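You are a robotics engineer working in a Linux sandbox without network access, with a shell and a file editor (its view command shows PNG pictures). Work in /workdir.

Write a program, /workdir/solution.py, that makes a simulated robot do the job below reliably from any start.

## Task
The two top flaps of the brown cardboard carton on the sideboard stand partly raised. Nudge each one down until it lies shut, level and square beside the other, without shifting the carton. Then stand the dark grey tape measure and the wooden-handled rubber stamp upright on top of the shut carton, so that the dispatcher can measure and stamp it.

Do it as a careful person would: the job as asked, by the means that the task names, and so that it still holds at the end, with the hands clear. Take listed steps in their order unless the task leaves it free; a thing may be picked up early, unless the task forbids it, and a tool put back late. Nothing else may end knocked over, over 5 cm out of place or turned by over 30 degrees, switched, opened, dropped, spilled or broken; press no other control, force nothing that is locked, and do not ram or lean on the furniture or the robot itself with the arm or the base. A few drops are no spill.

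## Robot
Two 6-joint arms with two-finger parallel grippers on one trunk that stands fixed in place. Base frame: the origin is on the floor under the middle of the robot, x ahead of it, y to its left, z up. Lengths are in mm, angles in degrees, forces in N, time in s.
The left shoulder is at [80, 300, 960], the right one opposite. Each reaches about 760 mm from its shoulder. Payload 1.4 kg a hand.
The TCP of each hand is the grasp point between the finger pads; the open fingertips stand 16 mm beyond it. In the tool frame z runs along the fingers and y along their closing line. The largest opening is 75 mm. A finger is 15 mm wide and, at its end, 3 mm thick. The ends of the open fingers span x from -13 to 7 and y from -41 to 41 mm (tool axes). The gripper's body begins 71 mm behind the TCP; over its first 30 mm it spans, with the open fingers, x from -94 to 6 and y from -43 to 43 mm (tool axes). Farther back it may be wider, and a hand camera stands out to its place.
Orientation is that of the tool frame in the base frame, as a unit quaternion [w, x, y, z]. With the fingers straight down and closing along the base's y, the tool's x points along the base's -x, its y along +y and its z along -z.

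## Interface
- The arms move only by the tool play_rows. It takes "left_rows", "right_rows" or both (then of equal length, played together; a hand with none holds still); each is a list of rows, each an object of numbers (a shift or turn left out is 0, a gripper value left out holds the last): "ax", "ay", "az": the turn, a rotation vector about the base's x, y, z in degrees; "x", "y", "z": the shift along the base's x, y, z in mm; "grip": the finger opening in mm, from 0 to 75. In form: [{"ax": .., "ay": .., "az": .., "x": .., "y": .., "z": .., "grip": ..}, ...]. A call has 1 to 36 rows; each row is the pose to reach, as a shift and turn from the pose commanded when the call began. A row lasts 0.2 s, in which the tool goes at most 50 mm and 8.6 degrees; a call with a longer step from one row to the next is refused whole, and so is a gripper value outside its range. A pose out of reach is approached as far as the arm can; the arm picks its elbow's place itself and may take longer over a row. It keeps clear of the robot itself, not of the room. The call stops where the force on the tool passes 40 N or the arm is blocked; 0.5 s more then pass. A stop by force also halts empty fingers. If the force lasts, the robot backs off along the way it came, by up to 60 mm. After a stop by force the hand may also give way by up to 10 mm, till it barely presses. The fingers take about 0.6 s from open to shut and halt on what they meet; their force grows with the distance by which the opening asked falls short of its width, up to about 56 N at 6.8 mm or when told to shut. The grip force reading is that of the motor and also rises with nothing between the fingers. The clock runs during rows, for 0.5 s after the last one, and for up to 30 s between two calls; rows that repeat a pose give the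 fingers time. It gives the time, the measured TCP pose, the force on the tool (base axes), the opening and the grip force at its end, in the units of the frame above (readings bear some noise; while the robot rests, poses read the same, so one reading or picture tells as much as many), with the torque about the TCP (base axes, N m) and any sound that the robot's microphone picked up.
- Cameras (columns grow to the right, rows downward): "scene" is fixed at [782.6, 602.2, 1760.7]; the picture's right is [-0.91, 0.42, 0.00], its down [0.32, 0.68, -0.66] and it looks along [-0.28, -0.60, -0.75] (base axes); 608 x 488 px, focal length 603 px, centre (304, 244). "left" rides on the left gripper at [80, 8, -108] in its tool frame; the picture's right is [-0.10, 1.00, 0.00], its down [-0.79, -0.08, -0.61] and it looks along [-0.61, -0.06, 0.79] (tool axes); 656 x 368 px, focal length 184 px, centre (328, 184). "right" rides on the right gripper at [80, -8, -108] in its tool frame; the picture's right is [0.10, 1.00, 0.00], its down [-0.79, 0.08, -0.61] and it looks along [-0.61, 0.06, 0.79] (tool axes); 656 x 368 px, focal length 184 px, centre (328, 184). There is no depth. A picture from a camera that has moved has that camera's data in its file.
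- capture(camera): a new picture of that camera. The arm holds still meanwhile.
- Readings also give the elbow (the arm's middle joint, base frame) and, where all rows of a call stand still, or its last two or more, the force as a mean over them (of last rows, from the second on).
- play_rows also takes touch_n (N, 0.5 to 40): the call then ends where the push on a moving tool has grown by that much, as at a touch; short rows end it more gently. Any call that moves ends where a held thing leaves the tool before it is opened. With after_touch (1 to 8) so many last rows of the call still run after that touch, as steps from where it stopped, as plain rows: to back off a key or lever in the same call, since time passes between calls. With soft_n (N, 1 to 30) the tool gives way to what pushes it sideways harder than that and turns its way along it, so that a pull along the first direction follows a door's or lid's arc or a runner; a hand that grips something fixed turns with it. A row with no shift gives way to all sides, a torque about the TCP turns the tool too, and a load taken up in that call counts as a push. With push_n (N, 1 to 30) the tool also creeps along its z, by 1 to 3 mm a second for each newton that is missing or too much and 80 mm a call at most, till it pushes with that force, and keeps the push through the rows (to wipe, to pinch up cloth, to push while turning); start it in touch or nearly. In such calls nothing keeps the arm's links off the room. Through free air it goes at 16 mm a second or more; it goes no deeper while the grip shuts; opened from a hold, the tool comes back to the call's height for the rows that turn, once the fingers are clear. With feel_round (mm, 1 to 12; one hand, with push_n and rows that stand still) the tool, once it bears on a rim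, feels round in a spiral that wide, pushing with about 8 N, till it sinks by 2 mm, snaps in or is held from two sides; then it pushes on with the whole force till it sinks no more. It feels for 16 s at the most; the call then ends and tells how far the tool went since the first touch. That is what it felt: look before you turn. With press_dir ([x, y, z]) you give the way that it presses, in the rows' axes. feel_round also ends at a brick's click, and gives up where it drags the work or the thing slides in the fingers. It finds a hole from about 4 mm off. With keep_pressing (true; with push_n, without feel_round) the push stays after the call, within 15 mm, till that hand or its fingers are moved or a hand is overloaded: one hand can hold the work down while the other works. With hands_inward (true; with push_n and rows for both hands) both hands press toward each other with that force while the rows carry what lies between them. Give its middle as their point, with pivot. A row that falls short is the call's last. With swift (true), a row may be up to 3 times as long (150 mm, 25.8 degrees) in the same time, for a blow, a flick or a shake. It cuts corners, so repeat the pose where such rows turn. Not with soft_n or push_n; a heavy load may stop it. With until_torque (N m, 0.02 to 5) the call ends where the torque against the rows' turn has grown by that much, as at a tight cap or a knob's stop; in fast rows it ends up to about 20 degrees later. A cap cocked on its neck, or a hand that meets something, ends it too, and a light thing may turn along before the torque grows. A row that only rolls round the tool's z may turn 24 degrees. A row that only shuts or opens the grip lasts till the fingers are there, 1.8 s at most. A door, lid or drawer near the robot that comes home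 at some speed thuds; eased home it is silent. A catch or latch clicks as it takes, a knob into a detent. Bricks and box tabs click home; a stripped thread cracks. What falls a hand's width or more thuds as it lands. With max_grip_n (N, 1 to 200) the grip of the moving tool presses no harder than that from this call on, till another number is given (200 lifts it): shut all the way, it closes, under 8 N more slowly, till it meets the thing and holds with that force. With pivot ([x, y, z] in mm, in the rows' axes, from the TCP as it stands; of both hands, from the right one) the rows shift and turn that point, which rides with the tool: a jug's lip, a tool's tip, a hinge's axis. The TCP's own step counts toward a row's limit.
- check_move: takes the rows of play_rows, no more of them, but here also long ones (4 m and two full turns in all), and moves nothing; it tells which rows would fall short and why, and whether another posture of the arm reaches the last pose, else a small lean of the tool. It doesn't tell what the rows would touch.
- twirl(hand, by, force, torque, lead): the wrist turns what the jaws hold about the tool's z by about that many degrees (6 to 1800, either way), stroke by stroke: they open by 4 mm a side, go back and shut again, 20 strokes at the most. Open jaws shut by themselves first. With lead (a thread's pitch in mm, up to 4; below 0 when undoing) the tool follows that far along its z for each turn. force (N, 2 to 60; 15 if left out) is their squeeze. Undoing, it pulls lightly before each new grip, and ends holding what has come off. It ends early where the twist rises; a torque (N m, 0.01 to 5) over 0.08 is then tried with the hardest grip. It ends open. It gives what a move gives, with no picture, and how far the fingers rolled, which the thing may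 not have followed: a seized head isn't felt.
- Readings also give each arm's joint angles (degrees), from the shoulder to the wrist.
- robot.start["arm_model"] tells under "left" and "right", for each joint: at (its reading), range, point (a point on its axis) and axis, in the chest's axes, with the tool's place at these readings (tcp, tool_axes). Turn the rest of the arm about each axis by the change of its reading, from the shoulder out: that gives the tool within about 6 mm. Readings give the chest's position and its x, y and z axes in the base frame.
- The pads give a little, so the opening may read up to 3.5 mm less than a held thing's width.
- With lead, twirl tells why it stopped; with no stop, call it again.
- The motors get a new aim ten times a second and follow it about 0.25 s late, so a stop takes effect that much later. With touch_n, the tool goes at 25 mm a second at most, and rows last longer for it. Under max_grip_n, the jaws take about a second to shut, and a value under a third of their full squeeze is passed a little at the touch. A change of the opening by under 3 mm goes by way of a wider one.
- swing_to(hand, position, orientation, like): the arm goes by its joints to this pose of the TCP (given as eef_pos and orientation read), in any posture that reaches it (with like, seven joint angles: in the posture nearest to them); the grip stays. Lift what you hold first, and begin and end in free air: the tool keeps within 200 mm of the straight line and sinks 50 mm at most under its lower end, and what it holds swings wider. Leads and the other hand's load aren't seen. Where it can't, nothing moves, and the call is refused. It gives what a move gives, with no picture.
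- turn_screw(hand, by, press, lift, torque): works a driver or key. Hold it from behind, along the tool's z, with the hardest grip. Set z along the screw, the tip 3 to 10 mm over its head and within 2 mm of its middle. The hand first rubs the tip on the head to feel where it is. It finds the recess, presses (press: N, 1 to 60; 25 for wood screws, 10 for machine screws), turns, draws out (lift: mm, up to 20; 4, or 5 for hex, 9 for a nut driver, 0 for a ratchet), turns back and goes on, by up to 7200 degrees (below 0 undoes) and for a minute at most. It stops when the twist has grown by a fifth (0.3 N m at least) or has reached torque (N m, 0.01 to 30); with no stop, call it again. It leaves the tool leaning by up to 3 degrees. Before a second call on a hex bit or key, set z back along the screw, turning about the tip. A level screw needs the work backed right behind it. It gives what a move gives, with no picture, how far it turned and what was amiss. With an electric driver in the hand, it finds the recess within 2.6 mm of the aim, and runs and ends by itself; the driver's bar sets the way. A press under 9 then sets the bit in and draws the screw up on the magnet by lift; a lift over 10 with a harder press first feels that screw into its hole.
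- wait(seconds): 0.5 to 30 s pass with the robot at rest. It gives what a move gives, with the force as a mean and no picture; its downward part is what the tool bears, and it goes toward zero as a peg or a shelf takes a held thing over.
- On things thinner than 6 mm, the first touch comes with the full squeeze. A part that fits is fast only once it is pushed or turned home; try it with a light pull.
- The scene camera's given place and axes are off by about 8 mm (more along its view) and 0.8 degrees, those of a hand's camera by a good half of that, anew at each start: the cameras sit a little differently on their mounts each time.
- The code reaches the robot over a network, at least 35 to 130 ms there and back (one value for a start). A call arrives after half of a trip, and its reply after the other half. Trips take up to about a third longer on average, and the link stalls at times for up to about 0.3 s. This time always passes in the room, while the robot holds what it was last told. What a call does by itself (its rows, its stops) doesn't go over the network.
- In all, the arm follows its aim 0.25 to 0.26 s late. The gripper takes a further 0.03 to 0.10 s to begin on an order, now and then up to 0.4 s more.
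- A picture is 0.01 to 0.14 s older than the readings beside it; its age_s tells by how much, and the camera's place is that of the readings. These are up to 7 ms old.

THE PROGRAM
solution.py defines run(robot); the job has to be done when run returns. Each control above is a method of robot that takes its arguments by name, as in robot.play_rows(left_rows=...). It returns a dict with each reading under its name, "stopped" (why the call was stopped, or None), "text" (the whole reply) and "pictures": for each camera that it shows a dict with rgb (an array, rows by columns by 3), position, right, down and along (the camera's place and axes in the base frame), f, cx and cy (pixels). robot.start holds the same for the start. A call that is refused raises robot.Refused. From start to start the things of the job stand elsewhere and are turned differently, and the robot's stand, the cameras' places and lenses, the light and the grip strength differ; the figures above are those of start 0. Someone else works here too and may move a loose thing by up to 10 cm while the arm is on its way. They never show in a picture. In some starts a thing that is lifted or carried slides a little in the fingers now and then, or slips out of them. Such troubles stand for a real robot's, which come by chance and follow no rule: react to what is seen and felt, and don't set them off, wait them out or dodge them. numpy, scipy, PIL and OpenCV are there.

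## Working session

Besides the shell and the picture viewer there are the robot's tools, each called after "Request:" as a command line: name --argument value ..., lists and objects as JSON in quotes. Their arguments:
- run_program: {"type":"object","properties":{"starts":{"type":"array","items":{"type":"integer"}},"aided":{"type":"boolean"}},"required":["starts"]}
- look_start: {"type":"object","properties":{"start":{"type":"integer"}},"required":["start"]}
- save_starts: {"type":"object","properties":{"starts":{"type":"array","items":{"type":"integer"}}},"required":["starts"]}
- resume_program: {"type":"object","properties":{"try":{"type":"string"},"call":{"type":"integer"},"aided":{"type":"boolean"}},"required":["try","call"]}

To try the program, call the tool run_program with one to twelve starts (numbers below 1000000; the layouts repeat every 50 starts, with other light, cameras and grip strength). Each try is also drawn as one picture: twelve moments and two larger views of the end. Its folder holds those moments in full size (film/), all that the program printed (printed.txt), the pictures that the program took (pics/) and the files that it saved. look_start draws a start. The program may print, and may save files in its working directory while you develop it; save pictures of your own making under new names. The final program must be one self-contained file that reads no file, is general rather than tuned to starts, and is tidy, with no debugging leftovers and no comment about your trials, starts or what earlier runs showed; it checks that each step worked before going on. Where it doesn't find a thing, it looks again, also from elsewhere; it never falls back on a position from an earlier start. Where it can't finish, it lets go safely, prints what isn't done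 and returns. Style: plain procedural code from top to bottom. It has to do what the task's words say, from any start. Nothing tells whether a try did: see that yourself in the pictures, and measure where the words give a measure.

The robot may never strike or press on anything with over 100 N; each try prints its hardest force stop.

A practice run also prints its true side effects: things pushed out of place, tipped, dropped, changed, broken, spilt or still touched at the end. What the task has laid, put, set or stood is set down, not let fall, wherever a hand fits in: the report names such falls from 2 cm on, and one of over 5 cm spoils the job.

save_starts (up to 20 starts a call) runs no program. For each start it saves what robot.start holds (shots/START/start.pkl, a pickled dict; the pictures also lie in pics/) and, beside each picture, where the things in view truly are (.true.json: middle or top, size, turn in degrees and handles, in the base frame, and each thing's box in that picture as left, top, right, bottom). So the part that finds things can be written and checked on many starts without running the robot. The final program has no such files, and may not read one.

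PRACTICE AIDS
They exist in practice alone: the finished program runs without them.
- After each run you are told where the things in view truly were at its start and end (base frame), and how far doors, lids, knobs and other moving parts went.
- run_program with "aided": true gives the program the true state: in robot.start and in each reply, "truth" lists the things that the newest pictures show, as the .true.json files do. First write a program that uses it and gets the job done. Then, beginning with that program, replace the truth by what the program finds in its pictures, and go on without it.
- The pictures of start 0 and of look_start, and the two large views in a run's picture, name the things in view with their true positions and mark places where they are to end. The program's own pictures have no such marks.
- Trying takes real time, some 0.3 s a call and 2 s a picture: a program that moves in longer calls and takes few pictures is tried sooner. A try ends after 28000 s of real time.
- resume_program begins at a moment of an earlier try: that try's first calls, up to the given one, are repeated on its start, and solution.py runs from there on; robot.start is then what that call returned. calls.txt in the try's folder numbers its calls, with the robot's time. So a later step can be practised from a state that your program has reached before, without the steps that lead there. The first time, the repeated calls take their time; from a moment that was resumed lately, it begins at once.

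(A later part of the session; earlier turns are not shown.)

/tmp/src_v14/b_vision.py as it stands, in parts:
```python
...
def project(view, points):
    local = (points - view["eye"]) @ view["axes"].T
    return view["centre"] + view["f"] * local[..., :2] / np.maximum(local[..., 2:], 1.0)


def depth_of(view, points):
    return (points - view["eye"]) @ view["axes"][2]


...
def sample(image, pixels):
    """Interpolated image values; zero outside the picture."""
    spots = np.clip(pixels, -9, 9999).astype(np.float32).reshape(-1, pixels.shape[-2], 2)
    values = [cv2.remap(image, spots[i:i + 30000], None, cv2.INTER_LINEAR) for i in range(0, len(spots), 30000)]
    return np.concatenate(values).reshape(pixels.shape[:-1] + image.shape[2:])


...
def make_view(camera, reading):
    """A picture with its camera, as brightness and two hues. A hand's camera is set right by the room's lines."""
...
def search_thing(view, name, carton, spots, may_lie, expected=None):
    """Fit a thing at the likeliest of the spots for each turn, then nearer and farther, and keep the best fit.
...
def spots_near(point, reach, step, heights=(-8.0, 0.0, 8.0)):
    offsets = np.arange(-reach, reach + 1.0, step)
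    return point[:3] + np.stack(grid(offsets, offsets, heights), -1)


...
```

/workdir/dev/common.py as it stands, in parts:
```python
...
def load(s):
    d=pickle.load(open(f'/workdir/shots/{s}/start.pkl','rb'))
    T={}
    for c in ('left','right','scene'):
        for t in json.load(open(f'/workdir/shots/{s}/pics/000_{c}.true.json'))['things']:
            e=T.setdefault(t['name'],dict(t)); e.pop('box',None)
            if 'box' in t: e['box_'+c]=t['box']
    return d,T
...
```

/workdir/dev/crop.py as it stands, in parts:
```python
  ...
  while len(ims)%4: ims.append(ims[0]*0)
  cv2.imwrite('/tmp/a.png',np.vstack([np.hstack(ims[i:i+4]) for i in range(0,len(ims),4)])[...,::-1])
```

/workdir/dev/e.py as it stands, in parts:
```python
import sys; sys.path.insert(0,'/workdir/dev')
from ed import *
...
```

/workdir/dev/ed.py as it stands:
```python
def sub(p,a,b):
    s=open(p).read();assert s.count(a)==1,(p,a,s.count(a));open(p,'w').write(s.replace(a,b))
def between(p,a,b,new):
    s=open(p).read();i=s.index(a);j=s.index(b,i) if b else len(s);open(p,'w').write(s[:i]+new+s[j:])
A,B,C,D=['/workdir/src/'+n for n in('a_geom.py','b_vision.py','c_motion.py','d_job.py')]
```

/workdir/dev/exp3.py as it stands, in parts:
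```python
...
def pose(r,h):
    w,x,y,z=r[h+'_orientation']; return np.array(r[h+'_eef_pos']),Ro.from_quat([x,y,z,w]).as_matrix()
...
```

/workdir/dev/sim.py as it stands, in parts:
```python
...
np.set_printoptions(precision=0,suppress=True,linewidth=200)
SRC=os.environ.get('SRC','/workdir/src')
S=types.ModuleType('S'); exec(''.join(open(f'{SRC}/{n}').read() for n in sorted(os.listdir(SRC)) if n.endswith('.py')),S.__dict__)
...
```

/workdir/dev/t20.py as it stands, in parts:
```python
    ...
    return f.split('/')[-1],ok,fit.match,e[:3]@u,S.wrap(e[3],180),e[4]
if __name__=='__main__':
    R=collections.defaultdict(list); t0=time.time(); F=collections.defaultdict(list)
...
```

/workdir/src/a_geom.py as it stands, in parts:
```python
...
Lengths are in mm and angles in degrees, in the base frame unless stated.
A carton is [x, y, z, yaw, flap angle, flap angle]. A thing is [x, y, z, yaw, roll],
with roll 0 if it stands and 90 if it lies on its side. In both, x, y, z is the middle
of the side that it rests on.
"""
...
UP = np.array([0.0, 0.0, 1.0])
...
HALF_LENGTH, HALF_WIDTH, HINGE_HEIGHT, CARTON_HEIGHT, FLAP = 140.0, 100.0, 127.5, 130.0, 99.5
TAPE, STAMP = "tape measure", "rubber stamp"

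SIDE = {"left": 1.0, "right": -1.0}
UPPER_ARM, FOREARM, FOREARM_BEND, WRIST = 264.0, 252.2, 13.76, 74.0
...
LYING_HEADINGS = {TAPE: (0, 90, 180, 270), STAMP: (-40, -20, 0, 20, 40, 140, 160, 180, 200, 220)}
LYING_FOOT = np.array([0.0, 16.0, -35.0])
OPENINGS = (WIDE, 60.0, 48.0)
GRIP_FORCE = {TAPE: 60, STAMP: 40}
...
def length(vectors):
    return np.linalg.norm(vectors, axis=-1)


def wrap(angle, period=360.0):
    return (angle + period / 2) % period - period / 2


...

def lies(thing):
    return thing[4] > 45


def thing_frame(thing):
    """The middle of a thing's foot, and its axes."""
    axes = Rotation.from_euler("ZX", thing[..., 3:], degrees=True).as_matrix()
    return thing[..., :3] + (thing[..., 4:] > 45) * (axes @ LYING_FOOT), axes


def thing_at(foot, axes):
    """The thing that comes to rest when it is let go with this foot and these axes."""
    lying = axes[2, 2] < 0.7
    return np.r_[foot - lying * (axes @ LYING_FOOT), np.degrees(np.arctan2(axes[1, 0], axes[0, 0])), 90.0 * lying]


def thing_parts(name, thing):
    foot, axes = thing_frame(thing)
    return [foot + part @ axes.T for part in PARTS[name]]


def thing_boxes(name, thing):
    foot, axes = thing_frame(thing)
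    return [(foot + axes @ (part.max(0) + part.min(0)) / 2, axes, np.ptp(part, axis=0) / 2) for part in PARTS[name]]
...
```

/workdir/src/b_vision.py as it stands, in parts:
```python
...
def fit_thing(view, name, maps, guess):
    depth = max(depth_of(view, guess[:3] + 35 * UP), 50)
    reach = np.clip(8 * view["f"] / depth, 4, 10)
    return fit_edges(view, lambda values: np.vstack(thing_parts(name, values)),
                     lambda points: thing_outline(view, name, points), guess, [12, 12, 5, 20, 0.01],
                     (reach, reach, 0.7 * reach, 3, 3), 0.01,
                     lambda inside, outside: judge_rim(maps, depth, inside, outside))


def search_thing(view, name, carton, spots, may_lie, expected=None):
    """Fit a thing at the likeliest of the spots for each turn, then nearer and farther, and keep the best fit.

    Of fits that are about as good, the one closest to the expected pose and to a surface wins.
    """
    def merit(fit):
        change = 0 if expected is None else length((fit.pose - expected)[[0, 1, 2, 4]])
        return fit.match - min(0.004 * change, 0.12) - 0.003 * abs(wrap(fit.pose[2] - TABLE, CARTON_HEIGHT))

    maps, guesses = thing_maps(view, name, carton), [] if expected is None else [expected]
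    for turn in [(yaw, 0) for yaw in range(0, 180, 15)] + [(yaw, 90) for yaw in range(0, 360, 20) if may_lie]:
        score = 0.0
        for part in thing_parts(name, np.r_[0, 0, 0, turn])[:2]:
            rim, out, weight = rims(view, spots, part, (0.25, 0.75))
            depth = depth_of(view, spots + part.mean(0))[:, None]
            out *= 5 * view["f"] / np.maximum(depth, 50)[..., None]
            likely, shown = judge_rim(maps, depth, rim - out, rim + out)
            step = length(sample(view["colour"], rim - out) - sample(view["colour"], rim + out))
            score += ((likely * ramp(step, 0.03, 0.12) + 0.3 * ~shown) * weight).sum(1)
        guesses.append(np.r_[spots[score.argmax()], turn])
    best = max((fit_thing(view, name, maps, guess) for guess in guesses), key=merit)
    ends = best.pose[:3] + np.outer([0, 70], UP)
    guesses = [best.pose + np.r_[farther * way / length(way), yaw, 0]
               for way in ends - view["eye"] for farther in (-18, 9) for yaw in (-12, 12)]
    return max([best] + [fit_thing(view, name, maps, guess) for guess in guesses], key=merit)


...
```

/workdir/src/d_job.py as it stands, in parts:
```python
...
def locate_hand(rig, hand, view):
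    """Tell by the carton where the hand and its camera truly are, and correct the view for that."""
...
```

Request:
run_program --starts '[3204,3207,3210,3219,3222,3223,3225,3227,3228,3229,3231,3232]' --aided true

```text
start 3204: the program ran to its end; ended at 185 s after 112 calls; force stops 0; side effects: tape measure tipped; picture: runs/017_start3204/film.png
truly, at the start (base frame, mm): untaped carton front flap middle [752.0, 41.0, 1076.0], turned to 34.8 degrees (shut 0.0, open 170.0); untaped carton back flap middle [634.0, 43.0, 1076.0], turned to 34.9 degrees (shut 0.0, open 170.0); tape measure middle [449.0, -148.0, 953.0], turned 136.0 degrees; untaped carton middle [693.0, 42.0, 983.0], turned 89.0 degrees; rubber stamp middle [582.0, 214.0, 959.0], turned 0.0 degrees; right case latch middle [487.0, 627.0, 934.0], turned to 100.0 degrees (shut 0.0, open 100.0); bolt box middle [644.0, 93.0, 954.0], turned 89.0 degrees
truly, at the end (base frame, mm): untaped carton front flap middle [744.0, 41.0, 1048.0], turned to -0.0 degrees (shut 0.0, open 170.0); untaped carton back flap middle [643.0, 43.0, 1048.0], turned to -0.0 degrees (shut 0.0, open 170.0); tape measure middle [661.0, -23.0, 1084.0], turned 29.0 degrees; untaped carton middle [693.0, 42.0, 983.0], turned 89.0 degrees; rubber stamp middle [657.0, 119.0, 1089.0], turned 17.0 degrees; right case latch middle [487.0, 627.0, 934.0], turned to 100.0 degrees (shut 0.0, open 100.0)
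truly, parts that move: untaped carton front flap turns from 0 (shut) to 170 (open) degrees: 34.8 at the start, -0 to 34.8 on the way, -0 at the end; untaped carton back flap turns from 0 (shut) to 170 (open) degrees: 34.9 at the start, -0 to 34.9 on the way, -0 at the end; right case latch turns from 0 (shut) to 100 (open) degrees: 100 at the start, 100 to 100 on the way, 100 at the end
INJECT slip3 tape measure
clock 184 calls 112

start 3207: the program ran to its end; ended at 513 s after 310 calls; force stops 0; side effects: tape measure tipped; picture: runs/017_start3207/film.png
truly, at the start (base frame, mm): untaped carton front flap middle [752.0, 54.0, 1076.0], turned to 34.8 degrees (shut 0.0, open 170.0); untaped carton back flap middle [636.0, 26.0, 1076.0], turned to 34.9 degrees (shut 0.0, open 170.0); tape measure middle [636.0, -192.0, 953.0], turned -75.0 degrees; untaped carton middle [694.0, 40.0, 983.0], turned 104.0 degrees; rubber stamp middle [493.0, 255.0, 959.0], turned 149.0 degrees; right case latch middle [537.0, 577.0, 934.0], turned to 100.0 degrees (shut 0.0, open 100.0); fourth sideboard door middle [421.0, 280.0, 477.0], turned to 0.0 degrees (shut 0.0, open 100.0); pin box middle [662.0, -40.0, 954.0], turned 104.0 degrees
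truly, at the end (base frame, mm): untaped carton front flap middle [750.0, 55.0, 1048.0], turned to -0.0 degrees (shut 0.0, open 170.0); untaped carton back flap middle [652.0, 31.0, 1048.0], turned to -0.0 degrees (shut 0.0, open 170.0); tape measure middle [672.0, -43.0, 1084.0], turned 18.0 degrees; untaped carton middle [701.0, 43.0, 983.0], turned 104.0 degrees; rubber stamp middle [646.0, 95.0, 1089.0], turned 134.0 degrees; right case latch middle [537.0, 577.0, 934.0], turned to 100.0 degrees (shut 0.0, open 100.0)
truly, parts that move: untaped carton front flap turns from 0 (shut) to 170 (open) degrees: 34.8 at the start, -0 to 34.8 on the way, -0 at the end; untaped carton back flap turns from 0 (shut) to 170 (open) degrees: 34.9 at the start, -0 to 34.9 on the way, -0 at the end; right case latch turns from 0 (shut) to 100 (open) degrees: 100 at the start, 100 to 100 on the way, 100 at the end; fourth sideboard door turns from 0 (shut) to 100 (open) degrees: 0 at the start, 0 to 0 on the way, 0 at the end
INJECT slip3 tape measure
clock 512 calls 310

start 3210: the program ran to its end; ended at 143 s after 80 calls; force stops 0; side effects: tape measure was dropped, not set down; tape measure was let fall 5 cm into its place; picture: runs/017_start3210/film.png
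truly, at the start (base frame, mm): untaped carton front flap middle [638.0, -64.0, 1076.0], turned to 34.8 degrees (shut 0.0, open 170.0); untaped carton back flap middle [626.0, 54.0, 1076.0], turned to 34.9 degrees (shut 0.0, open 170.0); tape measure middle [486.0, -319.0, 953.0], turned -54.0 degrees; untaped carton middle [632.0, -5.0, 983.0], turned 6.0 degrees; rubber stamp middle [517.0, 325.0, 959.0], turned 98.0 degrees; right case latch middle [437.0, 527.0, 934.0], turned to 100.0 degrees (shut 0.0, open 100.0); tool case middle [560.0, 615.0, 937.0], turned -90.0 degrees; left case latch middle [437.0, 703.0, 934.0], turned to 100.0 degrees (shut 0.0, open 100.0)
truly, at the end (base frame, mm): untaped carton front flap middle [637.0, -55.0, 1048.0], turned to -0.0 degrees (shut 0.0, open 170.0); untaped carton back flap middle [627.0, 45.0, 1048.0], turned to -0.0 degrees (shut 0.0, open 170.0); tape measure middle [571.0, -70.0, 1083.0], turned 24.0 degrees; untaped carton middle [632.0, -5.0, 983.0], turned 6.0 degrees; rubber stamp middle [560.0, 36.0, 1089.0], turned 68.0 degrees; hex socket middle [650.0, 540.0, 936.0], turned -90.0 degrees
truly, parts that move: untaped carton front flap turns from 0 (shut) to 170 (open) degrees: 34.8 at the start, -0 to 34.8 on the way, -0 at the end; untaped carton back flap turns from 0 (shut) to 170 (open) degrees: 34.9 at the start, -0 to 34.9 on the way, -0 at the end; right case latch turns from 0 (shut) to 100 (open) degrees: 100 at the start, 100 to 100 on the way, 100 at the end; left case latch turns from 0 (shut) to 100 (open) degrees: 100 at the start, 100 to 100 on the way, 100 at the end; tool case lid turns from 180 (shut) to 0 (open) degrees: -0 at the start, -0 to -0 on the way, -0 at the end
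INJECT slip3 tape measure
clock 142 calls 80

start 3219: the program ran to its end; ended at 372 s after 232 calls; force stops 0; side effects: none; picture: runs/017_start3219/film.png
truly, at the start (base frame, mm): untaped carton front flap middle [520.0, 100.0, 1076.0], turned to 34.8 degrees (shut 0.0, open 170.0); untaped carton back flap middle [414.0, 44.0, 1076.0], turned to 34.9 degrees (shut 0.0, open 170.0); tape measure middle [529.0, -167.0, 953.0], turned 38.0 degrees; untaped carton middle [467.0, 72.0, 983.0], turned 118.0 degrees; rubber stamp middle [496.0, 306.0, 959.0], turned 145.0 degrees; bolt box middle [399.0, 93.0, 954.0], turned 118.0 degrees; pin box middle [455.0, -13.0, 954.0], turned 118.0 degrees; right case latch middle [437.0, 627.0, 934.0], turned to 100.0 degrees (shut 0.0, open 100.0); hex socket middle [620.0, 610.0, 936.0], turned -90.0 degrees
truly, at the end (base frame, mm): untaped carton front flap middle [512.0, 96.0, 1048.0], turned to -0.0 degrees (shut 0.0, open 170.0); untaped carton back flap middle [422.0, 48.0, 1048.0], turned to -0.0 degrees (shut 0.0, open 170.0); tape measure middle [520.0, 13.0, 1083.0], turned 33.0 degrees; untaped carton middle [467.0, 72.0, 983.0], turned 118.0 degrees; rubber stamp middle [437.0, 98.0, 1089.0], turned 150.0 degrees; right case latch middle [437.0, 627.0, 934.0], turned to 100.0 degrees (shut 0.0, open 100.0)
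truly, parts that move: untaped carton front flap turns from 0 (shut) to 170 (open) degrees: 34.8 at the start, -0 to 34.8 on the way, -0 at the end; untaped carton back flap turns from 0 (shut) to 170 (open) degrees: 34.9 at the start, -0 to 34.9 on the way, -0 at the end; right case latch turns from 0 (shut) to 100 (open) degrees: 100 at the start, 100 to 100 on the way, 100 at the end
INJECT slip3 tape measure
clock 371 calls 232

start 3222: the program ran to its end; ended at 146 s after 83 calls; force stops 0; side effects: tape measure was dropped, not set down; tape measure was let fall 5 cm into its place; picture: runs/017_start3222/film.png
truly, at the start (base frame, mm): untaped carton front flap middle [472.0, 55.0, 1076.0], turned to 34.8 degrees (shut 0.0, open 170.0); untaped carton back flap middle [514.0, -57.0, 1076.0], turned to 34.8 degrees (shut 0.0, open 170.0); tape measure middle [566.0, -315.0, 953.0], turned 120.0 degrees; untaped carton middle [493.0, -1.0, 983.0], turned -159.0 degrees; rubber stamp middle [532.0, 308.0, 959.0], turned 48.0 degrees; right case latch middle [437.0, 577.0, 934.0], turned to 100.0 degrees (shut 0.0, open 100.0); bolt box middle [464.0, -65.0, 954.0], turned -159.0 degrees; pin box middle [576.0, -23.0, 954.0], turned -159.0 degrees
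truly, at the end (base frame, mm): untaped carton front flap middle [475.0, 46.0, 1048.0], turned to -0.0 degrees (shut 0.0, open 170.0); untaped carton back flap middle [511.0, -48.0, 1048.0], turned to -0.0 degrees (shut 0.0, open 170.0); tape measure middle [493.0, -98.0, 1083.0], turned -176.0 degrees; untaped carton middle [493.0, -1.0, 983.0], turned -159.0 degrees; rubber stamp middle [496.0, 37.0, 1089.0], turned 17.0 degrees
truly, parts that move: untaped carton front flap turns from 0 (shut) to 170 (open) degrees: 34.8 at the start, -0 to 34.8 on the way, -0 at the end; untaped carton back flap turns from 0 (shut) to 170 (open) degrees: 34.8 at the start, -0 to 34.8 on the way, -0 at the end; right case latch turns from 0 (shut) to 100 (open) degrees: 100 at the start, 100 to 100 on the way, 100 at the end; tool case lid turns from 180 (shut) to 0 (open) degrees: -0 at the start, -0 to -0 on the way, -0 at the end
INJECT slip3 tape measure
clock 145 calls 83

start 3223: the program ran to its end; ended at 326 s after 192 calls; force stops 0; side effects: none; picture: runs/017_start3223/film.png
truly, at the start (base frame, mm): untaped carton front flap middle [513.0, 13.0, 1076.0], turned to 34.8 degrees (shut 0.0, open 170.0); untaped carton back flap middle [621.0, 63.0, 1076.0], turned to 34.9 degrees (shut 0.0, open 170.0); tape measure middle [577.0, -254.0, 953.0], turned -79.0 degrees; untaped carton middle [567.0, 38.0, 983.0], turned -65.0 degrees; rubber stamp middle [640.0, 277.0, 959.0], turned 74.0 degrees; pin box middle [583.0, 123.0, 954.0], turned -65.0 degrees; right case latch middle [587.0, 627.0, 934.0], turned to 100.0 degrees (shut 0.0, open 100.0); bolt box middle [633.0, 14.0, 954.0], turned -65.0 degrees; fourth sideboard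 door middle [471.0, 330.0, 477.0], turned to 0.0 degrees (shut 0.0, open 100.0)
truly, at the end (base frame, mm): untaped carton front flap middle [521.0, 17.0, 1048.0], turned to -0.0 degrees (shut 0.0, open 170.0); untaped carton back flap middle [613.0, 59.0, 1048.0], turned to -0.0 degrees (shut 0.0, open 170.0); tape measure middle [576.0, -40.0, 1083.0], turned -153.0 degrees; untaped carton middle [567.0, 38.0, 983.0], turned -65.0 degrees; rubber stamp middle [520.0, 61.0, 1089.0], turned 56.0 degrees; pin box middle [583.0, 122.0, 954.0], turned -65.0 degrees
truly, parts that move: untaped carton front flap turns from 0 (shut) to 170 (open) degrees: 34.8 at the start, -0 to 34.8 on the way, -0 at the end; untaped carton back flap turns from 0 (shut) to 170 (open) degrees: 34.9 at the start, -0 to 34.9 on the way, -0 at the end; right case latch turns from 0 (shut) to 100 (open) degrees: 100 at the start, 100 to 100 on the way, 100 at the end; fourth sideboard door turns from 0 (shut) to 100 (open) degrees: 0 at the start, 0 to 0 on the way, 0 at the end
INJECT slip3 tape measure
clock 325 calls 192

start 3225: the program ran to its end; ended at 284 s after 164 calls; force stops 0; side effects: none; picture: runs/017_start3225/film.png
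truly, at the start (base frame, mm): untaped carton front flap middle [572.0, -65.0, 1076.0], turned to 34.8 degrees (shut 0.0, open 170.0); untaped carton back flap middle [468.0, -9.0, 1076.0], turned to 34.9 degrees (shut 0.0, open 170.0); tape measure middle [569.0, -262.0, 953.0], turned 76.0 degrees; untaped carton middle [520.0, -37.0, 983.0], turned 61.0 degrees; rubber stamp middle [431.0, 207.0, 959.0], turned -119.0 degrees; right case latch middle [437.0, 577.0, 934.0], turned to 100.0 degrees (shut 0.0, open 100.0); bolt box middle [500.0, 31.0, 954.0], turned 61.0 degrees; pin box middle [443.0, -75.0, 954.0], turned 61.0 degrees
truly, at the end (base frame, mm): untaped carton front flap middle [564.0, -61.0, 1048.0], turned to -0.0 degrees (shut 0.0, open 170.0); untaped carton back flap middle [476.0, -13.0, 1048.0], turned to -0.0 degrees (shut 0.0, open 170.0); tape measure middle [563.0, 24.0, 1083.0], turned 153.0 degrees; untaped carton middle [520.0, -37.0, 983.0], turned 62.0 degrees; rubber stamp middle [477.0, -78.0, 1089.0], turned -148.0 degrees
truly, parts that move: untaped carton front flap turns from 0 (shut) to 170 (open) degrees: 34.8 at the start, -0 to 34.8 on the way, -0 at the end; untaped carton back flap turns from 0 (shut) to 170 (open) degrees: 34.9 at the start, -0 to 34.9 on the way, -0 at the end; right case latch turns from 0 (shut) to 100 (open) degrees: 100 at the start, 100 to 100 on the way, 100 at the end
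INJECT slip3 tape measure
clock 284 calls 164

start 3227: the program ran to its end; ended at 192 s after 113 calls; force stops 0; side effects: none; picture: runs/017_start3227/film.png
truly, at the start (base frame, mm): untaped carton front flap middle [390.0, -46.0, 1076.0], turned to 34.8 degrees (shut 0.0, open 170.0); untaped carton back flap middle [502.0, -84.0, 1076.0], turned to 34.9 degrees (shut 0.0, open 170.0); tape measure middle [521.0, -378.0, 953.0], turned -151.0 degrees; untaped carton middle [446.0, -65.0, 983.0], turned -109.0 degrees; rubber stamp middle [408.0, 166.0, 959.0], turned 128.0 degrees; right case latch middle [437.0, 527.0, 934.0], turned to 100.0 degrees (shut 0.0, open 100.0); pin box middle [516.0, -14.0, 954.0], turned -109.0 degrees; tool case middle [560.0, 615.0, 937.0], turned -90.0 degrees; left case latch middle [437.0, 703.0, 934.0], turned to 100.0 degrees (shut 0.0, open 100.0)
truly, at the end (base frame, mm): untaped carton front flap middle [398.0, -49.0, 1048.0], turned to -0.0 degrees (shut 0.0, open 170.0); untaped carton back flap middle [494.0, -81.0, 1048.0], turned to -0.0 degrees (shut 0.0, open 170.0); tape measure middle [464.0, -137.0, 1083.0], turned -158.0 degrees; untaped carton middle [446.0, -65.0, 983.0], turned -108.0 degrees; rubber stamp middle [438.0, -21.0, 1089.0], turned 108.0 degrees; hex socket middle [650.0, 540.0, 936.0], turned -90.0 degrees; tool case middle [560.0, 615.0, 937.0], turned -90.0 degrees
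truly, parts that move: untaped carton front flap turns from 0 (shut) to 170 (open) degrees: 34.8 at the start, -0 to 34.8 on the way, -0 at the end; untaped carton back flap turns from 0 (shut) to 170 (open) degrees: 34.9 at the start, -0 to 34.9 on the way, -0 at the end; right case latch turns from 0 (shut) to 100 (open) degrees: 100 at the start, 100 to 100 on the way, 100 at the end; left case latch turns from 0 (shut) to 100 (open) degrees: 100 at the start, 100 to 100 on the way, 100 at the end
INJECT slip3 tape measure
clock 191 calls 113

start 3228: the program ran to its end; ended at 334 s after 210 calls; force stops 0; side effects: none; picture: runs/017_start3228/film.png
truly, at the start (base frame, mm): untaped carton front flap middle [633.0, -66.0, 1076.0], turned to 34.8 degrees (shut 0.0, open 170.0); untaped carton back flap middle [651.0, 52.0, 1076.0], turned to 34.9 degrees (shut 0.0, open 170.0); tape measure middle [669.0, -195.0, 953.0], turned -159.0 degrees; untaped carton middle [642.0, -7.0, 983.0], turned -9.0 degrees; rubber stamp middle [571.0, 191.0, 959.0], turned 49.0 degrees; right case latch middle [487.0, 577.0, 934.0], turned to 100.0 degrees (shut 0.0, open 100.0); pin box middle [580.0, 53.0, 954.0], turned -9.0 degrees
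truly, at the end (base frame, mm): untaped carton front flap middle [635.0, -57.0, 1048.0], turned to -0.0 degrees (shut 0.0, open 170.0); untaped carton back flap middle [649.0, 43.0, 1048.0], turned to -0.0 degrees (shut 0.0, open 170.0); tape measure middle [586.0, -43.0, 1083.0], turned 26.0 degrees; untaped carton middle [642.0, -7.0, 983.0], turned -8.0 degrees; rubber stamp middle [582.0, 47.0, 1089.0], turned 35.0 degrees; right case latch middle [487.0, 577.0, 934.0], turned to 100.0 degrees (shut 0.0, open 100.0)
truly, parts that move: untaped carton front flap turns from 0 (shut) to 170 (open) degrees: 34.8 at the start, -0 to 34.8 on the way, -0 at the end; untaped carton back flap turns from 0 (shut) to 170 (open) degrees: 34.9 at the start, -0 to 34.9 on the way, -0 at the end; right case latch turns from 0 (shut) to 100 (open) degrees: 100 at the start, 100 to 100 on the way, 100 at the end
INJECT slip3 tape measure
clock 333 calls 210

start 3229: the program ran to its end; ended at 170 s after 92 calls; force stops 0; side effects: tape measure was dropped, not set down; tape measure was let fall 5 cm into its place; picture: runs/017_start3229/film.png
truly, at the start (base frame, mm): untaped carton front flap middle [463.0, 75.0, 1076.0], turned to 34.8 degrees (shut 0.0, open 170.0); untaped carton back flap middle [571.0, 127.0, 1076.0], turned to 34.9 degrees (shut 0.0, open 170.0); tape measure middle [556.0, -301.0, 953.0], turned -45.0 degrees; untaped carton middle [517.0, 101.0, 983.0], turned -65.0 degrees; rubber stamp middle [591.0, 320.0, 959.0], turned -101.0 degrees; pin box middle [532.0, 186.0, 954.0], turned -65.0 degrees; right case latch middle [437.0, 577.0, 934.0], turned to 100.0 degrees (shut 0.0, open 100.0); bolt box middle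 [584.0, 77.0, 954.0], turned -65.0 degrees
truly, at the end (base frame, mm): untaped carton front flap middle [471.0, 79.0, 1048.0], turned to -0.0 degrees (shut 0.0, open 170.0); untaped carton back flap middle [562.0, 123.0, 1048.0], turned to -0.0 degrees (shut 0.0, open 170.0); tape measure middle [489.0, -48.0, 1083.0], turned 25.0 degrees; untaped carton middle [517.0, 101.0, 983.0], turned -65.0 degrees; rubber stamp middle [524.0, 63.0, 1089.0], turned -89.0 degrees
truly, parts that move: untaped carton front flap turns from 0 (shut) to 170 (open) degrees: 34.8 at the start, -0 to 34.8 on the way, -0 at the end; untaped carton back flap turns from 0 (shut) to 170 (open) degrees: 34.9 at the start, -0 to 34.9 on the way, -0 at the end; right case latch turns from 0 (shut) to 100 (open) degrees: 100 at the start, 100 to 100 on the way, 100 at the end; left case latch turns from 0 (shut) to 100 (open) degrees: 100 at the start, 100 to 100 on the way, 100 at the end; tool case lid turns from 180 (shut) to 0 (open) degrees: -0 at the start, -0 to -0 on the way, -0 at the end
INJECT slip3 tape measure
clock 169 calls 92

start 3231: the program ran to its end; ended at 354 s after 214 calls; force stops 0; side effects: none; picture: runs/017_start3231/film.png
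truly, at the start (base frame, mm): untaped carton front flap middle [516.0, 83.0, 1076.0], turned to 34.8 degrees (shut 0.0, open 170.0); untaped carton back flap middle [400.0, 107.0, 1076.0], turned to 34.9 degrees (shut 0.0, open 170.0); tape measure middle [567.0, -143.0, 953.0], turned 35.0 degrees; untaped carton middle [458.0, 95.0, 983.0], turned 78.0 degrees; rubber stamp middle [472.0, 340.0, 959.0], turned -156.0 degrees; right case latch middle [487.0, 627.0, 934.0], turned to 100.0 degrees (shut 0.0, open 100.0)
truly, at the end (base frame, mm): untaped carton front flap middle [507.0, 85.0, 1048.0], turned to -0.0 degrees (shut 0.0, open 170.0); untaped carton back flap middle [409.0, 105.0, 1048.0], turned to -0.0 degrees (shut 0.0, open 170.0); tape measure middle [473.0, 18.0, 1083.0], turned 35.0 degrees; untaped carton middle [458.0, 95.0, 983.0], turned 78.0 degrees; rubber stamp middle [433.0, 123.0, 1089.0], turned 172.0 degrees
truly, parts that move: untaped carton front flap turns from 0 (shut) to 170 (open) degrees: 34.8 at the start, -0 to 34.8 on the way, -0 at the end; untaped carton back flap turns from 0 (shut) to 170 (open) degrees: 34.9 at the start, -0 to 34.9 on the way, -0 at the end; right case latch turns from 0 (shut) to 100 (open) degrees: 100 at the start, 100 to 100 on the way, 100 at the end
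INJECT slip3 tape measure
clock 353 calls 214

start 3232: the program ran to its end; ended at 190 s after 116 calls; force stops 0; side effects: tape measure tipped; picture: runs/017_start3232/film.png
truly, at the start (base frame, mm): untaped carton front flap middle [457.0, -107.0, 1076.0], turned to 34.8 degrees (shut 0.0, open 170.0); untaped carton back flap middle [573.0, -83.0, 1076.0], turned to 34.9 degrees (shut 0.0, open 170.0); tape measure middle [543.0, -415.0, 953.0], turned -43.0 degrees; untaped carton middle [515.0, -95.0, 983.0], turned -78.0 degrees; rubber stamp middle [624.0, 273.0, 959.0], turned -3.0 degrees; right case latch middle [487.0, 527.0, 934.0], turned to 100.0 degrees (shut 0.0, open 100.0); pin box middle [549.0, -16.0, 954.0], turned -78.0 degrees; hex socket middle [670.0, 510.0, 936.0], turned -90.0 degrees
truly, at the end (base frame, mm): untaped carton front flap middle [466.0, -106.0, 1048.0], turned to -0.0 degrees (shut 0.0, open 170.0); untaped carton back flap middle [564.0, -84.0, 1048.0], turned to -0.0 degrees (shut 0.0, open 170.0); tape measure middle [573.0, -155.0, 1084.0], turned -167.0 degrees; untaped carton middle [515.0, -95.0, 983.0], turned -78.0 degrees; rubber stamp middle [474.0, -49.0, 1089.0], turned -39.0 degrees; right case latch middle [487.0, 527.0, 934.0], turned to 100.0 degrees (shut 0.0, open 100.0); hex socket middle [670.0, 510.0, 936.0], turned -90.0 degrees
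truly, parts that move: untaped carton front flap turns from 0 (shut) to 170 (open) degrees: 34.8 at the start, -0 to 34.8 on the way, -0 at the end; untaped carton back flap turns from 0 (shut) to 170 (open) degrees: 34.9 at the start, -0 to 34.9 on the way, -0 at the end; right case latch turns from 0 (shut) to 100 (open) degrees: 100 at the start, 100 to 100 on the way, 100 at the end; left case latch turns from 0 (shut) to 100 (open) degrees: 100 at the start, 100 to 100 on the way, 100 at the end; tool case lid turns from 180 (shut) to 0 (open) degrees: -0 at the start, -0 to -0 on the way, -0 at the end
INJECT slip3 tape measure
clock 189 calls 116
```

```bash
cd /workdir && python3 dev/sum.py $(ls -dv runs/017*) | sed -E 's/ \.[0-9]+//g; s/ nc[0-9]+//g; s/ !(travel|carry_to_carton|move_thing)@[0-9]+//g; s/^.*_start([0-9]+).*INJECT slip [0-9]+/\1/; s/ g(45 g0 g52|75|54|52)//g' | cut -c1-700
```

```text
3204 <me@48 -23 127 1 -61 100> ANEW@48 A:r/75/T g32 <me@81 235 -2 130 -46 0> A:l/75/T g30 <st@99 67 -91 171 17 3> <st@107 8 -4 -41 0 -3>
3207 <me@75 -10 77 130 5 -1> ANEW@75 g74 A:r/75/T g32 STOP@106: stopped in row 7 (right hand): the held g53 <me@109 -187 -121 -129 248 101> ANEW@109 A:r/75/T g32 STOP@129: stopped in row 11 (right hand): the hel *129 <me@132 134 183 0 1 2> ANEW@132 !find_near@150 A:None ANEW@151 <me@154 -1 -2 0 4 0> !find_near@169 <ca@169 7 3 0 0 0> A:None ANEW@170 <me@173 -1 -2 0 2 0> A:r/75/F g62 STOP@194: stopped in row 4 (right hand): the held !set_down@194 !turn_in_place@194 <me@197 -40 11 0 -116 0> ANEW@197 !find_near@216 A:None ANEW@216 !find_near@235 A:None ANEW@235 A:l/75/T g30 <st@270 153 -160 130 -15 0> A:r/75/T g32 <me@305 133 1 130 42 0>
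3210 <me@45 85 249 130 78 0> ANEW@45 A:l/75/T g29 <st@75 43 -289 130 -30 0>
3219 *43 g45 g0 g51 <me@47 14 -10 -17 -16 89> ANEW@47 A:r/75/F g68 <me@79 -2 -84 0 -86 0> A:r/75/F g71 <me@103 7 -34 17 74 -89> A:r/75/T g32 STOP@117: stopped in row 8 (right hand): the held <me@120 -3 75 -17 -11 89> ANEW@120 A:r/75/F g67 <me@153 -25 -27 0 80 0> A:r/75/F g71 <me@179 -6 0 17 -104 -89> A:r/75/T g32 <me@203 6 260 130 58 0> A:l/75/T g28 <st@227 -59 -208 130 5 0>
3222 <me@47 -73 217 130 -296 -1> ANEW@47 A:l/75/T g29 <st@78 -36 -271 130 -31 0>
3223 <me@78 -84 36 -17 -81 89> ANEW@78 A:r/75/F g72 <me@110 16 -37 17 230 -89> A:r/75/T g32 <me@138 60 216 130 -308 0> g60 A:l/75/T g29 <st@156 -2 -2 0 0 0> ANEW@156 g60 A:l/60/T g29 <st@187 -118 -214 130 -18 0>
3225 *49 <me@53 -254 58 -17 -14 89> ANEW@53 A:None ANEW@79 A:l/75/F g73 <me@109 248 430 17 -238 -89> A:l/75/T g32 <me@135 0 -202 130 329 -1> A:l/75/T g30 <st@159 46 -285 130 -29 0>
3227 *46 <me@50 -103 93 0 311 0> ANEW@50 g60 A:r/60/T g32 <me@82 46 148 130 -318 0> g60 A:l/75/T g29 <st@108 30 -187 130 -20 0>
3228 *43 <me@47 -44 -11 -17 -9 89> ANEW@47 A:r/75/F g66 <me@79 -103 -53 0 278 0> A:r/75/F g72 STOP@93: stopped in row 5 (right hand): the held <me@96 -7 3 0 1 0> ANEW@96 A:r/75/F g71 <me@129 6 26 0 57 0> A:r/75/F g72 STOP@144: stopped in row 30 (right hand): the hel !put_upright@144 <me@147 34 -11 17 -149 -89> ANEW@147 A:r/75/T g32 <me@179 31 198 130 7 0> A:l/75/T g30 <st@205 11 -144 130 -14 0>
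3229 g45 g1 <me@50 -67 253 130 70 -1> ANEW@50 A:None g60 A:l/60/T g29 <st@87 -67 -257 130 12 0>
3231 <me@52 -192 -30 -17 -162 89> ANEW@52 A:r/75/F g67 <me@86 151 -25 0 246 0> A:r/75/F g71 <me@110 -6 2 0 -88 0> A:r/75/F g66 <me@135 -3 -2 0 45 0> A:r/75/F g72 <me@160 -1 -10 17 -96 -89> A:r/75/T g32 <me@185 -43 226 130 55 0> A:l/75/T g29 <st@209 -39 -217 130 328 0>
3232 <me@52 -99 -12 1 -88 102> ANEW@52 A:r/75/T g32 <me@86 129 272 130 -36 0> A:l/75/T g29 <st@111 -150 -322 130 -36 0>
```

View /workdir/runs/017_start3204/film.png

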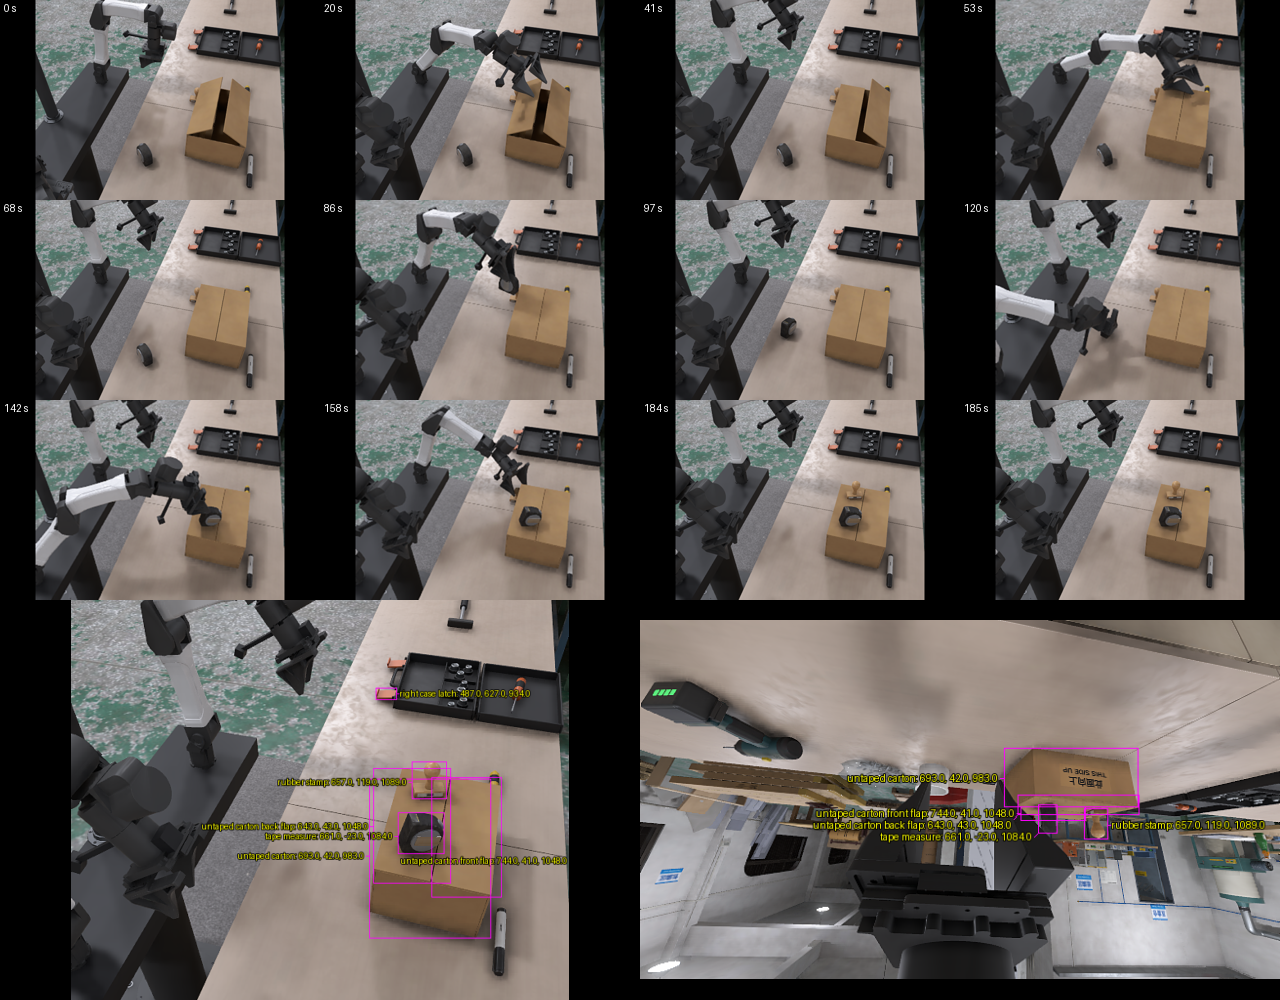

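```bash
cd /workdir && cat > /tmp/e3.py <<'EOF'
import sys; sys.path.insert(0,'/workdir/dev')
from ed import *
sub(A,'''A carton is [x, y, z, yaw, flap angle, flap angle]. A thing is [x, y, z, yaw, roll],
with roll 0 if it stands and 90 if it lies on its side. In both, x, y, z is the middle
of the side that it rests on.''','''A carton is [x, y, z, yaw, flap angle, flap angle]. A thing is [x, y, z, yaw, roll, pitch],
where roll and pitch are those of one of its ways to rest. In both, x, y, z is the point
of the ground under its middle.''')
sub(A,'''LYING_FOOT = np.array([0.0, 16.0, -35.0])
''','')
sub(A,'''TAPE, STAMP = "tape measure", "rubber stamp"
''','''TAPE, STAMP = "tape measure", "rubber stamp"
UPRIGHT, LYING, ON_RIM = (0.0, 0.0), (90.0, 0.0), (0.0, -101.0)
''')
between(A,'def lies(','def thing_parts(','''def lies(thing):
    return thing[4] > 45


def on_rim(thing):
    return thing[5] < -45


def thing_frame(thing):
    """The middle of a thing's foot, and its axes."""
    axes = Rotation.from_euler("ZXY", thing[..., 3:], degrees=True).as_matrix()
    return thing[..., :3] + np.where(thing[..., 4:5] > 45, 16, 35) * UP - 35 * axes[..., 2], axes


def thing_at(foot, axes):
    """The thing that comes to rest when it is let go with this foot and these axes."""
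    rests = np.array([(0, 0, 0, yaw, *rest) for yaw in range(360) for rest in (UPRIGHT, LYING, ON_RIM)])
    feet, frames = thing_frame(rests)
    best = np.argmax((frames * axes).sum((1, 2)))
    return np.r_[foot - feet[best], rests[best, 3:]]


''')
sub(B,'[12, 12, 5, 20, 0.01],','[12, 12, 5, 20, 0.01, 0.01],')
EOF
cp -r src /tmp/src_v17; python3 /tmp/e3.py; cat dev/common.py | head -30; python3 - <<'EOF'
import pickle
d=pickle.load(open('/workdir/runs/017_start3204/cap020.pkl','rb')); print(d['camera'],d['truth']['tape measure'], d['rig'].keys())
EOF
```

```text
import pickle, json, numpy as np, cv2, glob
def load(s):
    d=pickle.load(open(f'/workdir/shots/{s}/start.pkl','rb'))
    T={}
    for c in ('left','right','scene'):
        for t in json.load(open(f'/workdir/shots/{s}/pics/000_{c}.true.json'))['things']:
            e=T.setdefault(t['name'],dict(t)); e.pop('box',None)
            if 'box' in t: e['box_'+c]=t['box']
    return d,T
def loadpic(f):
    j=json.load(open(f[:-4]+'.json')); j={k:(np.array(v) if isinstance(v,list) else v) for k,v in j.items()}
    j['rgb']=cv2.imread(f)[:,:,::-1].copy(); return j
def proj(c,P):
    d=np.asarray(P)-c['position']; z=d@c['along']
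    return np.stack([c['cx']+c['f']*(d@c['right'])/z,c['cy']+c['f']*(d@c['down'])/z],-1)
right {'name': 'tape measure', 'centre': [426.0, -21.0, 954.0], 'size': [72.0, 32.0, 67.0], 'yaw': 75.0, 'tilt': 101, 'foot_top_z': [912.0, 996.0]} dict_keys(['carton', 'things', 'released', 'turns', 'cameras', 'aim', 'error'])
```

```bash
cd /workdir && cat > dev/t21.py <<'EOF'
import sys,os,glob,pickle,types,numpy as np,cv2
np.set_printoptions(precision=2,suppress=True,linewidth=200)
S=types.ModuleType('S'); exec(''.join(open(f'/workdir/src/{n}').read() for n in sorted(os.listdir('/workdir/src')) if n.endswith('.py')),S.__dict__)
def view_of(d):
    rig=d['rig']; v=S.make_view(d['camera'],d['reading']); v.update(rig['cameras'][d['camera']])
    if d['camera'] in S.SIDE: S.locate_hand(rig,d['camera'],v)
    return v,rig
if __name__=='__main__':
    tiles=[]
    for run,caps in (('017_start3204',range(14,26)),('017_start3232',range(14,26))):
        for k in caps:
            d=pickle.load(open(f'/workdir/runs/{run}/cap{k:03d}.pkl','rb')); t=d['truth']['tape measure']
            if t['tilt']<95 or t['centre'][2]>960: continue
            v,rig=view_of(d); c=np.array(t['centre']); p=S.project(v,c); dep=S.depth_of(v,c); r=70*v['f']/dep
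            M=np.array([[r/80,0,p[0]-r],[0,r/80,p[1]-r]]); im=cv2.warpAffine(v['rgb'],M,(160,160),flags=cv2.WARP_INVERSE_MAP|cv2.INTER_CUBIC)
            if d['camera']!='scene': im=im[::-1,::-1]
            im=(255*(im/255.)**0.6).astype(np.uint8); cv2.putText(im,f"{k}{d['camera'][0]}",(2,12),0,.45,(255,255,0)); tiles.append(im)
    tiles+=[0*tiles[0]]*(-len(tiles)%8); cv2.imwrite('/tmp/a.png',np.vstack([np.hstack(tiles[i:i+8]) for i in range(0,len(tiles),8)])[...,::-1])
EOF
python3 dev/t21.py
```

```text
(no output)
```

View /tmp/a.png

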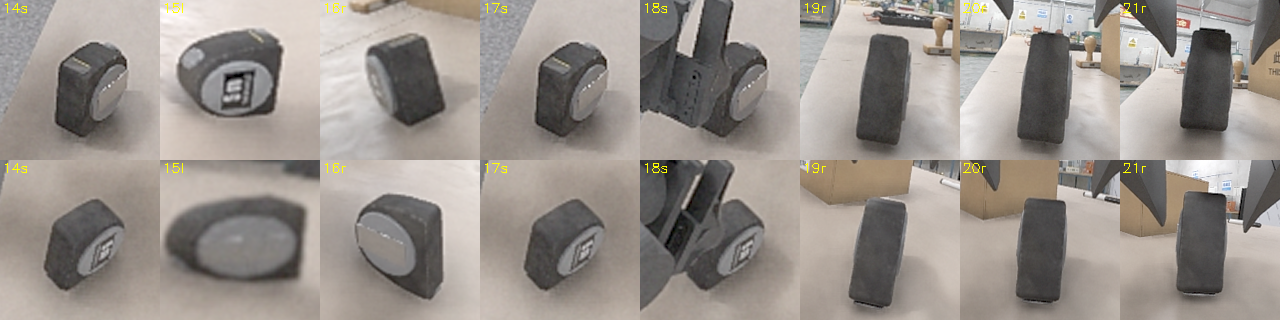

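```bash
cd /workdir && cat > /tmp/e4.py <<'EOF'
import sys; sys.path.insert(0,'/workdir/dev')
from ed import *
sub(B,'def search_thing(view, name, carton, spots, may_lie, expected=None):','def search_thing(view, name, carton, spots, rests, expected=None):')
sub(B,'[[0, 1, 2, 4]])','[[0, 1, 2, 4, 5]])')
sub(B,'''    for turn in [(yaw, 0) for yaw in range(0, 180, 15)] + [(yaw, 90) for yaw in range(0, 360, 20) if may_lie]:
''','''    for turn in [(yaw, *rest) for rest in rests for yaw in range(0, 180 if rest == UPRIGHT else 360, 15)]:
''')
sub(B,'np.r_[farther * way / length(way), yaw, 0]','np.r_[farther * way / length(way), yaw, 0, 0]')
EOF
python3 /tmp/e4.py; cat > dev/t22.py <<'EOF'
import os; os.environ['OMP_NUM_THREADS']='1'
from t21 import *
import multiprocessing as mp
def one(f):
    d=pickle.load(open(f,'rb')); t=d['truth'].get('tape measure')
    if not t or d['rig'].get('carton') is None or 'eye' not in d['rig']['cameras']['scene']: return
    c=np.array(t['centre']); z=920 if c[2]<1000 else 1050
    if min(d['reading'][h+'_opening'] for h in S.SIDE)<45 or max(d['reading'][h+'_gripper_force'] for h in S.SIDE)>8: return
    v,rig=view_of(d); p=S.project(v,c)
    if S.sample(v['free'],p[None])[0]<0.9 or S.depth_of(v,c)<60: return
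    fits=[S.search_thing(v,S.TAPE,rig['carton'],S.spots_near(np.r_[c[:2],z],16,4),[r]) for r in (S.UPRIGHT,S.LYING,S.ON_RIM)]
    kind='scene' if d['camera']=='scene' else 'near' if S.length(c-v['eye'])<230 else 'far'
    return f[-15:-4],kind,0 if t['tilt']<10 else 1 if t['tilt']<95 else 2,[x.match for x in fits],[x.support for x in fits],[x.pose[3] for x in fits],t['yaw'],z
fs=[f for r in '3204 3207 3232 3210 3222 3227 3229 3223 3219'.split() for f in sorted(glob.glob(f'/workdir/runs/017_start{r}/cap*.pkl'))[8:]]
R=[r for r in mp.Pool(2).map(one,fs,4) if r]; pickle.dump(R,open('/tmp/rim.pkl','wb'))
for true in (0,2):
    for kind in ('scene','far','near'):
        x=[r for r in R if r[1]==kind and r[2]==true and max(r[3])>0.45]
        print(true,kind,len(x),'match rim-up x100',sorted(round(100*(r[3][2]-r[3][0])) for r in x))
x=[r for r in R if r[2]==2 and r[3][2]>0.5]; print([(r[0][:4],r[1][0],round(S.wrap(r[5][2]-r[6]))) for r in x])
EOF
cd dev && time python3 t22.py
```

```text
0 scene 62 match rim-up x100 [-21, -20, -19, -19, -18, -18, -16, -16, -16, -16, -15, -15, -14, -14, -13, -13, -13, -13, -12, -12, -11, -11, -11, -11, -11, -11, -10, -10, -10, -9, -9, -9, -9, -8, -8, -8, -7, -7, -7, -7, -6, -6, -6, -6, -6, -4, -4, -4, -4, -3, -3, -2, -1, -1, 0, 0, 0, 1, 1, 2, 2, 3]
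0 far 28 match rim-up x100 [-28, -27, -26, -25, -19, -19, -15, -13, -12, -10, -8, -8, -7, -6, -6, -3, -3, -3, -3, -1, -1, -1, 0, 1, 1, 1, 3, 4]
0 near 52 match rim-up x100 [-30, -29, -16, -16, -12, -11, -11, -11, -10, -10, -9, -9, -8, -8, -7, -7, -7, -7, -7, -7, -6, -6, -6, -6, -5, -5, -5, -5, -5, -4, -3, -3, -3, -3, -3, -3, -2, -2, -2, -2, -2, -1, -1, -1, 0, 0, 0, 0, 2, 2, 3, 4]
2 scene 45 match rim-up x100 [4, 5, 6, 6, 6, 7, 7, 7, 7, 7, 8, 8, 8, 8, 8, 8, 9, 9, 9, 9, 9, 9, 9, 9, 9, 9, 10, 10, 10, 10, 11, 11, 11, 14, 15, 15, 15, 15, 17, 18, 18, 19, 28, 28, 29]
2 far 33 match rim-up x100 [-9, -1, -1, 1, 7, 10, 10, 12, 14, 14, 14, 15, 17, 18, 18, 19, 19, 19, 19, 22, 22, 23, 26, 26, 26, 27, 27, 28, 28, 29, 30, 30, 33]
2 near 24 match rim-up x100 [-10, -8, -2, -1, -1, 1, 3, 5, 6, 6, 7, 10, 11, 14, 15, 17, 22, 25, 28, 28, 29, 31, 32, 36]
[('3204', 's', 174), ('3204', 'f', 176), ('3204', 'f', -179), ('3204', 's', 175), ('3204', 'n', 178), ('3204', 'n', 177), ('3204', 'n', -174), ('3204', 'n', 178), ('3204', 's', 179), ('3204', 'f', 178), ('3204', 's', 180), ('3204', 's', 179), ('3204', 's', 179), ('3207', 's', 175), ('3207', 'f', 174), ('3207', 'f', 178), ('3207', 's', 175), ('3207', 'n', -178), ('3207', 'n', -173), ('3207', 'n', -179), ('3207', 's', 5), ('3207', 'f', -3), ('3207', 'f', 1), ('3207', 's', 5), ('3207', 's', 5), ('3207', 'f', 2), ('3207', 'n', 3), ('3207', 'n', 2), ('3207', 's', 5), ('3207', 'f', -4), ('3207', 'f', 10), ('3207', 's', 5), ('3207', 's', 6), ('3207', 'f', 4), ('3207', 'n', 3), ('3207', 'n', 1), ('3207', 's', 4), ('3207', 'f', 0), ('3207', 'f', -5), ('3207', 's', 4), ('3207', 's', 3), ('3207', 'f', 4), ('3207', 'n', 3), ('3207', 'n', 1), ('3207', 's', 2), ('3207', 'f', 6), ('3207', 'f', 5), ('3207', 's', 2), ('3207', 's', 1), ('3207', 'f', 6), ('3207',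 's', 2), ('3207', 'f', 5), ('3207', 's', 2), ('3207', 'n', 1), ('3207', 's', 2), ('3207', 'n', 7), ('3207', 's', 2), ('3207', 'f', 7), ('3207', 'f', 4), ('3207', 's', 2), ('3207', 's', 1), ('3207', 'f', 10), ('3207', 's', 1), ('3207', 'f', 8), ('3207', 's', 2), ('3207', 'n', 1), ('3207', 's', 1), ('3207', 'n', 7), ('3207', 's', 2), ('3207', 'f', 8), ('3207', 'f', 5), ('3207', 's', 1), ('3207', 's', 2), ('3207', 'f', 4), ('3207', 'f', 4), ('3207', 'f', 1), ('3207', 's', 2), ('3207', 's', 2), ('3207', 's', 1), ('3207', 'f', 4), ('3207', 'f', 9), ('3207', 's', 2), ('3207', 'n', 4), ('3207', 'n', 6), ('3207', 'n', 8), ('3207', 'n', 4), ('3207', 's', 4), ('3207', 's', 3), ('3207', 's', 4), ('3232', 's', 3), ('3232', 'f', 1), ('3232', 'f', 10), ('3232', 's', 3), ('3232', 'n', 1), ('3232', 'n', -2), ('3232', 'n', 1), ('3232', 'f', -1), ('3232', 's', 1), ('3232', 'f', 3), ('3232', 's', -3), ('3232', 's', -2), ('3232', 's', -3)]
real	2m19.589s
user	4m30.401s
sys	0m3.587s
```

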